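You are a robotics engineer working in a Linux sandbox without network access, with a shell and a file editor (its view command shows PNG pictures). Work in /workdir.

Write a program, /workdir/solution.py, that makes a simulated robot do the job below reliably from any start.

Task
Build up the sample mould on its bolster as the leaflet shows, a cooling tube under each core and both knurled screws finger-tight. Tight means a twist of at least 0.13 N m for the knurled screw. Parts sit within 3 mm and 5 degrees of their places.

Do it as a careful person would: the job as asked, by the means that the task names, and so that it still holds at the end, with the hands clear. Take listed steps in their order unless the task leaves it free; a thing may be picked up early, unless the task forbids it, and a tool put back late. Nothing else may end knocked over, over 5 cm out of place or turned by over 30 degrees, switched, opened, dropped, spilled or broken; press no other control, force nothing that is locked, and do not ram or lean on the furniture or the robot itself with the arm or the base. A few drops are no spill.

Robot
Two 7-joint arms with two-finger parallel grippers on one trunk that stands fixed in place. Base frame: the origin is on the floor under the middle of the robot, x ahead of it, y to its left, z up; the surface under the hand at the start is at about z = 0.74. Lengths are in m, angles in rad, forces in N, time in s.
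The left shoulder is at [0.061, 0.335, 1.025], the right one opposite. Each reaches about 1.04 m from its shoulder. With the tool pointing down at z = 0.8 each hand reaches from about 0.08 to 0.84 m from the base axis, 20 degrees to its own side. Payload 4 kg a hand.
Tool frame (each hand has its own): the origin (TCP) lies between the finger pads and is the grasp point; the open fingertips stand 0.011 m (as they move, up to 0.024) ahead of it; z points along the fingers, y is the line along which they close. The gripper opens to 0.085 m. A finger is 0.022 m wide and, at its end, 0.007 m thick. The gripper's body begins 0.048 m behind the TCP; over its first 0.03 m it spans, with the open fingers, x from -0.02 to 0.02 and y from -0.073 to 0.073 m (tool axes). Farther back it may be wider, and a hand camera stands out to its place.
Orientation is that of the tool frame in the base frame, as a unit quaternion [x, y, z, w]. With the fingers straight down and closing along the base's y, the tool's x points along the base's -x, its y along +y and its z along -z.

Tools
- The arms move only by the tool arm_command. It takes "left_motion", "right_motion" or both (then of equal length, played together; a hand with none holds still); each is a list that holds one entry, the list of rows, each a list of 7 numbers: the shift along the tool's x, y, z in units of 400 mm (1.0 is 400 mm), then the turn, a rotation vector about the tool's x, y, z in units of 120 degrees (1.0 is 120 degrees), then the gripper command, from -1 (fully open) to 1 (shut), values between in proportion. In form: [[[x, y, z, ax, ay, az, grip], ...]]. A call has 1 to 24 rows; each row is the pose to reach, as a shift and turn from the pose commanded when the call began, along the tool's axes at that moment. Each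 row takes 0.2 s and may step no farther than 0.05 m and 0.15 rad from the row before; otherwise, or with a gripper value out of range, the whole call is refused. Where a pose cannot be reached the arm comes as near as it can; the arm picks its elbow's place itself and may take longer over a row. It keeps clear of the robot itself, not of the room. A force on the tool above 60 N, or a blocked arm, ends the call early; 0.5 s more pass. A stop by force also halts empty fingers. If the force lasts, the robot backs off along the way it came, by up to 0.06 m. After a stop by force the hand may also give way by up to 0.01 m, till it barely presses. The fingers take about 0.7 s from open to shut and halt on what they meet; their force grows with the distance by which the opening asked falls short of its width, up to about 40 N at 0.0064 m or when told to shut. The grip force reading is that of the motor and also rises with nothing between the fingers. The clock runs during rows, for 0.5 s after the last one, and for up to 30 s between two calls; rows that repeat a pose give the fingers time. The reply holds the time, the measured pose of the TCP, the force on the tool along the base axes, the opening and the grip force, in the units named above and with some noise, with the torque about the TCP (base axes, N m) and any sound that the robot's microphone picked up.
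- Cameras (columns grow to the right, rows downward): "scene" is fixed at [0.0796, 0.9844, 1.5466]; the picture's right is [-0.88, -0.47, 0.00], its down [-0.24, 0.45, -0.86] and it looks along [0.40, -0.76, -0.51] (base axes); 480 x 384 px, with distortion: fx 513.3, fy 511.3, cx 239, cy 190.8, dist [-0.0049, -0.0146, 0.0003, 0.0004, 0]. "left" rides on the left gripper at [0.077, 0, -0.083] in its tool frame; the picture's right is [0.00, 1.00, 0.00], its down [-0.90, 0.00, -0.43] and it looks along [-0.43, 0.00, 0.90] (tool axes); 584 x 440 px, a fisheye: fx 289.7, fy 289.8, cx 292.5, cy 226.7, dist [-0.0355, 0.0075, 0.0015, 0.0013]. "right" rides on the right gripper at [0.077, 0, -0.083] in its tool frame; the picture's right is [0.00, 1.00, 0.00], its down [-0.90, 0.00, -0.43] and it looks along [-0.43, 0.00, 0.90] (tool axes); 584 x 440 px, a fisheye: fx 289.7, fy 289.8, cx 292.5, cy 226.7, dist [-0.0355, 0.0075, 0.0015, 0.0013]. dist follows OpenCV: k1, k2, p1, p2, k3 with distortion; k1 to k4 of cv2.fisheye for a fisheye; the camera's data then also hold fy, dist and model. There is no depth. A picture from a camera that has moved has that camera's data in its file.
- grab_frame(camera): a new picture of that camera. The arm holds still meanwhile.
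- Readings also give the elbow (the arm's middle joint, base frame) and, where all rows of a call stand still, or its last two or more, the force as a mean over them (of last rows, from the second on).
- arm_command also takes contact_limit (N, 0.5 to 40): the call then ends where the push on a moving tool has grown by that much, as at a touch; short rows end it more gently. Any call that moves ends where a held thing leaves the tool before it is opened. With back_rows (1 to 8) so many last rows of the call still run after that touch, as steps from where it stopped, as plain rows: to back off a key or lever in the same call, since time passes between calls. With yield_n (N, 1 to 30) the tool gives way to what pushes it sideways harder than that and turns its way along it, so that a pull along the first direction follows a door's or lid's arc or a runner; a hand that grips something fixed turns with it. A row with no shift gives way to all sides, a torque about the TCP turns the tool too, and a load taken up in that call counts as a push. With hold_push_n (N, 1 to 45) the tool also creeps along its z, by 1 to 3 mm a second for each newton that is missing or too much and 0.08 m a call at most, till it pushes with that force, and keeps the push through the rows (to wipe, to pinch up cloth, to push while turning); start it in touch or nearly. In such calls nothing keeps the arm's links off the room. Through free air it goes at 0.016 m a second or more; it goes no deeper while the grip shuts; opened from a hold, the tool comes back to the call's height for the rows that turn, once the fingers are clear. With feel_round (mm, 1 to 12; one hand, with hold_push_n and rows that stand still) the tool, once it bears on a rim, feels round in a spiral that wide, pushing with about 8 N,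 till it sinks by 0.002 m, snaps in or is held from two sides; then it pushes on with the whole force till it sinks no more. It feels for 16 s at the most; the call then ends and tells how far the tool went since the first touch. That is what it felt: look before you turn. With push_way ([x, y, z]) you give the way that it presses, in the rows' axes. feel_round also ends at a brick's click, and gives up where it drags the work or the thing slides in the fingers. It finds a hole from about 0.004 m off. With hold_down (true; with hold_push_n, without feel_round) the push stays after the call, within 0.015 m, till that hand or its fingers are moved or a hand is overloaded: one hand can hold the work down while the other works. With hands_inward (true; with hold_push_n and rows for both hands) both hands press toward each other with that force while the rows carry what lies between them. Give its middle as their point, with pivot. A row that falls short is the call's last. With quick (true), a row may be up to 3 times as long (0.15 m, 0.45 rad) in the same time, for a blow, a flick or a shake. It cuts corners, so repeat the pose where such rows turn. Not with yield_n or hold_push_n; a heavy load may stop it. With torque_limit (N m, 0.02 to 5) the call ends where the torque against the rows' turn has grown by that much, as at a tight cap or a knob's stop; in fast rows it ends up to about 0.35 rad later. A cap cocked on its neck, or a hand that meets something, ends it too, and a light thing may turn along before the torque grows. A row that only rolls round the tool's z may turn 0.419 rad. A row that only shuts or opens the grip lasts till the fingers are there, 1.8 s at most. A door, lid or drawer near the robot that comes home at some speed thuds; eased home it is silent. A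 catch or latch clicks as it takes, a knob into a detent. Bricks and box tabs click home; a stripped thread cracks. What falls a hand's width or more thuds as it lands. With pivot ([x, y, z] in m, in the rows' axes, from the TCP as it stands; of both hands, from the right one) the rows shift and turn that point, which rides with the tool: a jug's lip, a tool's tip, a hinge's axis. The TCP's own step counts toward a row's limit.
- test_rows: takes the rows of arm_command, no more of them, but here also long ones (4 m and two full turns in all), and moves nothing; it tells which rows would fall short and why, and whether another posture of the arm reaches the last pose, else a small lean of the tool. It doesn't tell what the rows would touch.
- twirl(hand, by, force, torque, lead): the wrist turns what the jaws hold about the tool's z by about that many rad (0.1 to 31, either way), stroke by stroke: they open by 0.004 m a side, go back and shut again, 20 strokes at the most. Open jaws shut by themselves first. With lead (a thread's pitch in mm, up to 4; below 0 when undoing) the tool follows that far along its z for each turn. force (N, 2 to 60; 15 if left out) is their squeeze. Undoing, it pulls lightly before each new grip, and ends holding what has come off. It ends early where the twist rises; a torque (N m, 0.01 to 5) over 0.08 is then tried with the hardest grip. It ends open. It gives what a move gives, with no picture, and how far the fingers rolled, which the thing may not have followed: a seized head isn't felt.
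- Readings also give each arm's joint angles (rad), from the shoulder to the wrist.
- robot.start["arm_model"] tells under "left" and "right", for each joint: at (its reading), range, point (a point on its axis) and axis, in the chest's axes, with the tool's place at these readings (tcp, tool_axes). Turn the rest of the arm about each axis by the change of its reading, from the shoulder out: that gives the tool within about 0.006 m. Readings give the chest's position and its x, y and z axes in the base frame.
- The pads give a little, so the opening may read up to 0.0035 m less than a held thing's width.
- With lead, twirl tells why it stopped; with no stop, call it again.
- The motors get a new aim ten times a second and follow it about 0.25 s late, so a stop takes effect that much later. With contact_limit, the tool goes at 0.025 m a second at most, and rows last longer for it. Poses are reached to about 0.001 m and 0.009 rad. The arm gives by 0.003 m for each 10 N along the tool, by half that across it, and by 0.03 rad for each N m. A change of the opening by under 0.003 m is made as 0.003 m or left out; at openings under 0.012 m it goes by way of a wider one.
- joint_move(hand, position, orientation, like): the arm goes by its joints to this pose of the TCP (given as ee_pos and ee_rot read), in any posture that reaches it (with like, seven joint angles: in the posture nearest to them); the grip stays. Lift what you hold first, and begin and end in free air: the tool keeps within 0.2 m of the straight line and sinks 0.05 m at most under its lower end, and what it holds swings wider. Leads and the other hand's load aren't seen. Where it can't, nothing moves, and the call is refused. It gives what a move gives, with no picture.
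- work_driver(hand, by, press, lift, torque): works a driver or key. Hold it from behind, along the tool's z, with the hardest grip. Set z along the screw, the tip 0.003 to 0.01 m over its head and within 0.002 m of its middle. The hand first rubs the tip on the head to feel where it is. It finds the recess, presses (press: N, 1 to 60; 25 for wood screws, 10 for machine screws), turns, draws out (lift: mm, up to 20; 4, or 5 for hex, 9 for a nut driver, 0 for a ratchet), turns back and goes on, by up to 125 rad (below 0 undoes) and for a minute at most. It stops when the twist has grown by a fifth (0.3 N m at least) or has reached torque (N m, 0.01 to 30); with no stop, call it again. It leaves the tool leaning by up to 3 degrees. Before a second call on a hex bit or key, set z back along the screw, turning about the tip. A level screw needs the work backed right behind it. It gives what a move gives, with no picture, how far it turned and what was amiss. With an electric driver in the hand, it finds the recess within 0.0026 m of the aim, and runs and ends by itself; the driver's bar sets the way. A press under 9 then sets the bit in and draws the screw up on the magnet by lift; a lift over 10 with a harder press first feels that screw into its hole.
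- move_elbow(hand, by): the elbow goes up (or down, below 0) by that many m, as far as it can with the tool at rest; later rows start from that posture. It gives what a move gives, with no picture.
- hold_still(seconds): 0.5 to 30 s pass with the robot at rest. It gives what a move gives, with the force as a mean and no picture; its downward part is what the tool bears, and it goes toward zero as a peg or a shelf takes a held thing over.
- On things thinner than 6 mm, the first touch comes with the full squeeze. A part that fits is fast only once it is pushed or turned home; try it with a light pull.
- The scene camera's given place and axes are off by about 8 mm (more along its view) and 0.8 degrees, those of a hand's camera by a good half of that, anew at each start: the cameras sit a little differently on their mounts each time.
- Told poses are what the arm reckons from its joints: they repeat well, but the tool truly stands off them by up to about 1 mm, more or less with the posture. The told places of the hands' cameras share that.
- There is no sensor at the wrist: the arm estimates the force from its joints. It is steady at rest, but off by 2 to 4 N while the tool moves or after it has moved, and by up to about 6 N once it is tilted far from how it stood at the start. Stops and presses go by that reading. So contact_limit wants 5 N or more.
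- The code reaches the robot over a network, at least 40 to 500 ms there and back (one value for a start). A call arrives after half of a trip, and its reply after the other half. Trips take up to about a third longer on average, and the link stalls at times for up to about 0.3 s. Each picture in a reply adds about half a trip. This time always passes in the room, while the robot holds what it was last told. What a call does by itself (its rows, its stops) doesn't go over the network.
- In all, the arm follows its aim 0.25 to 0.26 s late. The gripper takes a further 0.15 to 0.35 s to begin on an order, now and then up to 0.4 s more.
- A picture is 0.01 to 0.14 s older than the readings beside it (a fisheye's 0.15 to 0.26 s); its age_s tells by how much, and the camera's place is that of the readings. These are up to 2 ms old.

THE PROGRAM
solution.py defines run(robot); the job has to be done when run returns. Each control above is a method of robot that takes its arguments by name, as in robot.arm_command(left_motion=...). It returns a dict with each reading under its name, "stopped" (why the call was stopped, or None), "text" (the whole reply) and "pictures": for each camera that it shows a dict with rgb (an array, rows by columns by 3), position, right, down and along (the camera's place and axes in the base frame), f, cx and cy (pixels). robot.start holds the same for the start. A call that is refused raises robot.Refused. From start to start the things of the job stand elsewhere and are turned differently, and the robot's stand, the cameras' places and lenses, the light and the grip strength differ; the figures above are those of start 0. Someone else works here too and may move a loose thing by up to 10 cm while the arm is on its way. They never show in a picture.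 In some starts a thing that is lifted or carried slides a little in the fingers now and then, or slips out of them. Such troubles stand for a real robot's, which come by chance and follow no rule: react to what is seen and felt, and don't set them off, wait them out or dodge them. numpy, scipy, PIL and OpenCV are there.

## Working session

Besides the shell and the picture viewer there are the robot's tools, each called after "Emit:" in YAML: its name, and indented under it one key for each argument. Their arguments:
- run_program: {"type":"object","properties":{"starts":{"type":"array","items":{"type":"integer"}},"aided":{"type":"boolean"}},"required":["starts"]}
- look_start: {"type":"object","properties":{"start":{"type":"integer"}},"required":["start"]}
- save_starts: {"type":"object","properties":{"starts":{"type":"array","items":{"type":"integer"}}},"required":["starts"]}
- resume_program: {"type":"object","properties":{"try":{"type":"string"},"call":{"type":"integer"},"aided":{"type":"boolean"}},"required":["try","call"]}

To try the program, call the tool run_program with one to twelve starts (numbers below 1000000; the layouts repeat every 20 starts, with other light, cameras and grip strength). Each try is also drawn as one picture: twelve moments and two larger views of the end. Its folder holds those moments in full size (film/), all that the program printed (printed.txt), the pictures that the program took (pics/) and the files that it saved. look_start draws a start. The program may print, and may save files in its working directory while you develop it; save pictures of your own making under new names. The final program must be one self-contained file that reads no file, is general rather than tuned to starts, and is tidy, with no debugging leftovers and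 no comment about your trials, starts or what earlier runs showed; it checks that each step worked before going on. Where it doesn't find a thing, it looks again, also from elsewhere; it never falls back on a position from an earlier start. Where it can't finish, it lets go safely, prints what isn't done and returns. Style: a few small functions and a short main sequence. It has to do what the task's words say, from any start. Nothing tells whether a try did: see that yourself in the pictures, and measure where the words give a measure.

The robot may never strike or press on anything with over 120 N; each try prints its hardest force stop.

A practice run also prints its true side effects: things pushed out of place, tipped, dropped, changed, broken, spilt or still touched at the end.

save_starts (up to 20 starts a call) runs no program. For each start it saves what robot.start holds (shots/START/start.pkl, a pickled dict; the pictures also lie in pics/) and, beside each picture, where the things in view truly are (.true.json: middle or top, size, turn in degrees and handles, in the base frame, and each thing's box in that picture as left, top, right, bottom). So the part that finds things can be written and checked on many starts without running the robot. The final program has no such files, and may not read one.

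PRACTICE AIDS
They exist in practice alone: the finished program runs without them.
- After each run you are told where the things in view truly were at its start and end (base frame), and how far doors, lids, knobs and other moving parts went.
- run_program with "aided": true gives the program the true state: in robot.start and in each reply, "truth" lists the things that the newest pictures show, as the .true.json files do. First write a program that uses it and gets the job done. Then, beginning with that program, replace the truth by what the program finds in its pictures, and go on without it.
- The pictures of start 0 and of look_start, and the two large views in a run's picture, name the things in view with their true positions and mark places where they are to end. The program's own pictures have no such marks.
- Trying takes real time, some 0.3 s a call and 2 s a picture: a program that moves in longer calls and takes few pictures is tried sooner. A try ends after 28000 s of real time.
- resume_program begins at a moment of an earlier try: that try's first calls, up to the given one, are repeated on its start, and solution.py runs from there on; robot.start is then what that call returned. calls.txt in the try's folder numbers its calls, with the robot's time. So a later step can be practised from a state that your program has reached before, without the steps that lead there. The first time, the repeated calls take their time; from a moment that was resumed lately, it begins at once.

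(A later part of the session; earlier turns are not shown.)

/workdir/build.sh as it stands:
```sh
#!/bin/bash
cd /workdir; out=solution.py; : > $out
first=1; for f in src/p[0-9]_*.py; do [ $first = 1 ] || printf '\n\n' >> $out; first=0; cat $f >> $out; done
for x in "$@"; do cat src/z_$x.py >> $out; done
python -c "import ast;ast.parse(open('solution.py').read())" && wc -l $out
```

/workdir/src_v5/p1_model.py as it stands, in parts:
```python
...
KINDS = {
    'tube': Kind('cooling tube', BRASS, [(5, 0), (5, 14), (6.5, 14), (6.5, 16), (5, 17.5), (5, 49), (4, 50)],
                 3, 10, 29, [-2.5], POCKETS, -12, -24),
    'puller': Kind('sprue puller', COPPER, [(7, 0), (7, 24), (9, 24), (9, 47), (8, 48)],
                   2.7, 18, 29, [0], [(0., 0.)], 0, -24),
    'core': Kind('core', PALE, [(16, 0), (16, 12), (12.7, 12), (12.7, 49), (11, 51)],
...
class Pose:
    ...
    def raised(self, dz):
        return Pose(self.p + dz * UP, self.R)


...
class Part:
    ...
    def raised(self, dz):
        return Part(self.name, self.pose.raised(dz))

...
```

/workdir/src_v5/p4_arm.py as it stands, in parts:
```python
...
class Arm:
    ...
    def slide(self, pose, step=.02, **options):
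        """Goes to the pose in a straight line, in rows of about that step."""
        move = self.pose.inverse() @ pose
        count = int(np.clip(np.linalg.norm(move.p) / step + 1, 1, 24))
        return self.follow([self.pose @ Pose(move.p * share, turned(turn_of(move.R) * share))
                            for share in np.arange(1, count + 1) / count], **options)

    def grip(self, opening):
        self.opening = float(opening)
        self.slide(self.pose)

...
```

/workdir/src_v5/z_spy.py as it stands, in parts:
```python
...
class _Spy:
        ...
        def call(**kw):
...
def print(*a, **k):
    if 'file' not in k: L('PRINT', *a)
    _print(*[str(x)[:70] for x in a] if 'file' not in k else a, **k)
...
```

View /workdir/chk415.png

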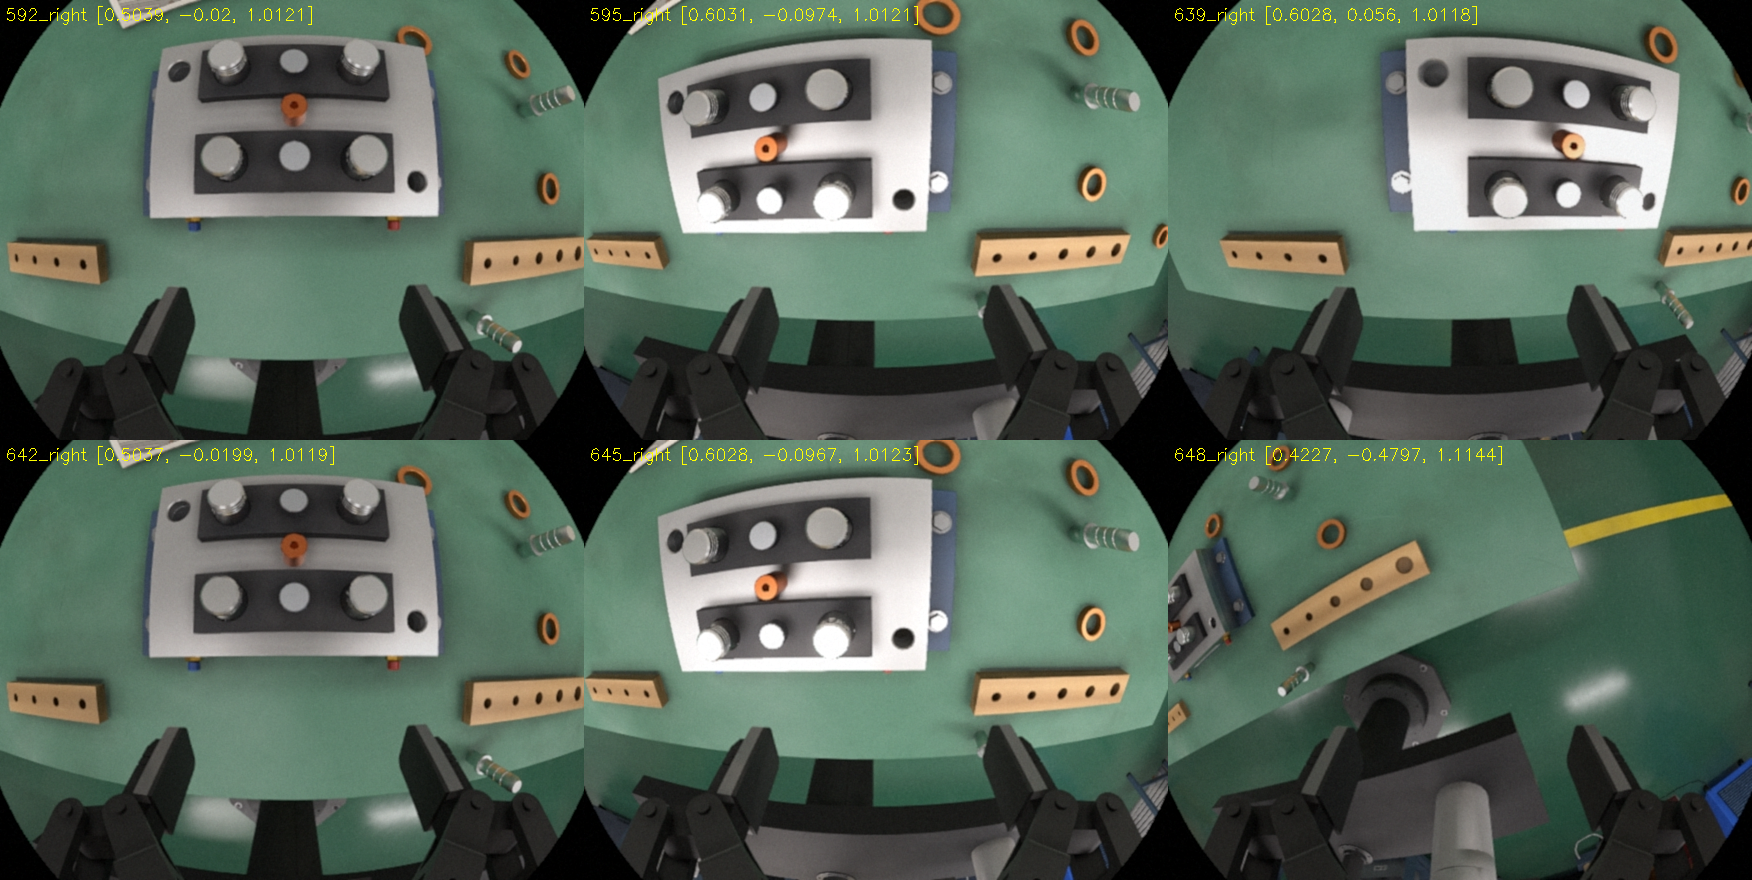

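```bash
cd /workdir && cat > src/z_test.py <<'E'


SHORT = None
def run(robot):
    arm = Arm(robot, 'right'); print('pose', arm.pose.p.round(4), arm.pose.R[:, 2].round(3), arm.width, KINDS['ring'].width)
    read = arm.read
    def noisy(r):
        print(round(r['t'], 2), np.round(r['right_ee_pos'], 4), r['right_grip_width'], r['right_gripper_force'], r['text'][:0], r['stopped'], re.findall(r'[^\n]*(?:sound|thud)[^\n]*', r['text']))
        return read(r)
    arm.read = noisy
    arm.grip(0 if SHORT is None else KINDS['ring'].width - SHORT)
    arm.slide(arm.pose.raised(.108))
    arm.call('hold_still', seconds=3)
    robot.grab_frame(camera='right'); robot.grab_frame(camera='scene')
E
./build.sh test
```

```text
1679 solution.py
```

Emit:
resume_program:
  try: "028_start415"
  call: 572
  aided: true

```text
start 415: the program ran to its end; ended at 1386 s after 5 calls; force stops 0; side effects: none; picture: runs/029_start415/film.png
truly, at the start (base frame, m): brass cooling tube middle [0.505, 0.136, 0.765], turned -128.0 degrees; mould core middle [0.446, -0.071, 0.766], turned 134.0 degrees; bronze stripper ring middle [0.692, -0.31, 0.746], turned 138.0 degrees; brass cooling tube middle [0.584, 0.312, 0.765], turned -69.0 degrees; mould core middle [0.406, 0.009, 0.766], turned -36.0 degrees; bronze stripper ring middle [0.53, -0.343, 0.746], turned -17.0 degrees; brass cooling tube middle [0.693, 0.348, 0.765], turned -6.0 degrees; mould core middle [0.536, 0.293, 0.766], turned 131.0 degrees; bronze stripper ring middle [0.681, -0.149, 0.746], turned -141.0 degrees; brass cooling tube middle [0.612, 0.168, 0.765], turned 145.0 degrees; mould core middle [0.441, 0.107, 0.766], turned -111.0 degrees; bronze stripper ring middle [0.456, -0.555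, 0.746], turned -96.0 degrees; keeper bar middle [0.576, 0.22, 0.746], turned -2.0 degrees; keeper bar middle [0.566, -0.24, 0.746], turned 3.0 degrees; copper sprue puller middle [0.386, -0.324, 0.764], turned 143.0 degrees; thick guide pillar middle [0.627, -0.305, 0.784], turned -30.0 degrees
truly, at the end (base frame, m): brass cooling tube middle [0.606, -0.066, 0.793], turned -143.0 degrees; mould core middle [0.534, -0.066, 0.806], turned 133.0 degrees; bronze stripper ring middle [0.692, -0.31, 0.746], turned 138.0 degrees; brass cooling tube middle [0.534, -0.066, 0.793], turned -115.0 degrees; mould core middle [0.606, -0.066, 0.806], turned -48.0 degrees; bronze stripper ring middle [0.53, -0.343, 0.746], turned -17.0 degrees; mould core middle [0.606, 0.026, 0.806], turned 101.0 degrees; bronze stripper ring middle [0.681, -0.149, 0.746], turned -141.0 degrees; brass cooling tube middle [0.606, 0.026, 0.793], turned 131.0 degrees; mould core middle [0.534, 0.026, 0.806], turned -109.0 degrees; bronze stripper ring middle [0.469, -0.555, 0.746], turned -97.0 degrees; keeper bar middle [0.534, -0.02, 0.798], turned -90.0 degrees; keeper bar middle [0.606, -0.02, 0.798], turned 90.0 degrees; copper sprue puller middle [0.57, -0.02, 0.792], turned 160.0 degrees; thick guide pillar middle [0.627, -0.305, 0.784], turned -30.0 degrees; thin guide pillar middle [0.38, -0.22, 0.784], turned 162.0 degrees
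pose [ 0.4581 -0.5555  0.7641] [ 0.001  0.002 -1.   ] 0.0504 0.04
1379.4 [ 0.4581 -0.5555  0.7644] 0.0396 44.4  None []
1381.3 [ 0.4576 -0.5555  0.8729] 0.0331 1.3  None ['heard: thud']
1384.9 [ 0.4577 -0.5556  0.8729] 0.0 36.2  None []
```

```bash
cd /workdir && sed -i 's/raised(.108)/raised(.1105)/' src/z_test.py && ./build.sh test
```

```text
1679 solution.py
```

Emit:
resume_program:
  try: "028_start415"
  call: 572
  aided: true

```text
start 415: the program ran to its end; ended at 1386 s after 5 calls; force stops 0; side effects: stripper is still touched; picture: runs/030_start415/film.png
truly, at the start (base frame, m): brass cooling tube middle [0.505, 0.136, 0.765], turned -128.0 degrees; mould core middle [0.446, -0.071, 0.766], turned 134.0 degrees; bronze stripper ring middle [0.692, -0.31, 0.746], turned 138.0 degrees; brass cooling tube middle [0.584, 0.312, 0.765], turned -69.0 degrees; mould core middle [0.406, 0.009, 0.766], turned -36.0 degrees; bronze stripper ring middle [0.53, -0.343, 0.746], turned -17.0 degrees; brass cooling tube middle [0.693, 0.348, 0.765], turned -6.0 degrees; mould core middle [0.536, 0.293, 0.766], turned 131.0 degrees; bronze stripper ring middle [0.681, -0.149, 0.746], turned -141.0 degrees; brass cooling tube middle [0.612, 0.168, 0.765], turned 145.0 degrees; mould core middle [0.441, 0.107, 0.766], turned -111.0 degrees; bronze stripper ring middle [0.456, -0.555, 0.746], turned -96.0 degrees; keeper bar middle [0.576, 0.22, 0.746], turned -2.0 degrees; keeper bar middle [0.566, -0.24, 0.746], turned 3.0 degrees; copper sprue puller middle [0.386, -0.324, 0.764], turned 143.0 degrees; thick guide pillar middle [0.627, -0.305, 0.784], turned -30.0 degrees
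truly, at the end (base frame, m): mould core middle [0.534, -0.066, 0.806], turned 133.0 degrees; bronze stripper ring middle [0.692, -0.31, 0.746], turned 138.0 degrees; bronze stripper ring middle [0.53, -0.343, 0.746], turned -17.0 degrees; bronze stripper ring middle [0.681, -0.149, 0.746], turned -141.0 degrees; mould core middle [0.534, 0.026, 0.806], turned -109.0 degrees; bronze stripper ring middle [0.456, -0.555, 0.857], turned -96.0 degrees; keeper bar middle [0.534, -0.02, 0.798], turned -90.0 degrees; keeper bar middle [0.606, -0.02, 0.798], turned 90.0 degrees; copper sprue puller middle [0.57, -0.02, 0.792], turned 160.0 degrees; thick guide pillar middle [0.627, -0.305, 0.784], turned -30.0 degrees; thin guide pillar middle [0.38, -0.22, 0.784], turned 162.0 degrees; knurled screw middle [0.534, -0.02, 0.8], turned -106.0 degrees; pin block middle [0.445, -0.32, 0.749], turned -90.0 degrees
pose [ 0.4581 -0.5555  0.7641] [ 0.001  0.002 -1.   ] 0.0504 0.04
1379.4 [ 0.4581 -0.5555  0.7644] 0.0396 44.4  None []
1381.2 [ 0.4577 -0.5556  0.8753] 0.0396 43.8  None []
1384.9 [ 0.4577 -0.5556  0.8751] 0.0396 44.4  None []
```

```bash
cd /workdir && ./build.sh && for d in runs/027_start* runs/028_start*; do cmp solution.py $d/solution.py || echo DIFF $d; done; echo compared; grep -n "^TWIST\|LEAST_TWIST *=\|^.*TWIST.*= " solution.py | head -3; grep -n -i "SHORT\b *=\|truth\|pickle\|open(" solution.py; cat runs/02[78]_start*/printed.txt | grep -c "left the tool\|not in the fingers"; grep -l "left the tool\|not in the fingers" runs/02[78]_start*/printed.txt | wc -l; grep -l "Not done" runs/02[78]_start*/printed.txt
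```

```text
1665 solution.py
compared
34:TWIST, LEAST_TWIST = .25, .15                   # asked of the wrist for a screw, and enough if the pads slip (N m)
18
7
runs/028_start415/printed.txt
```

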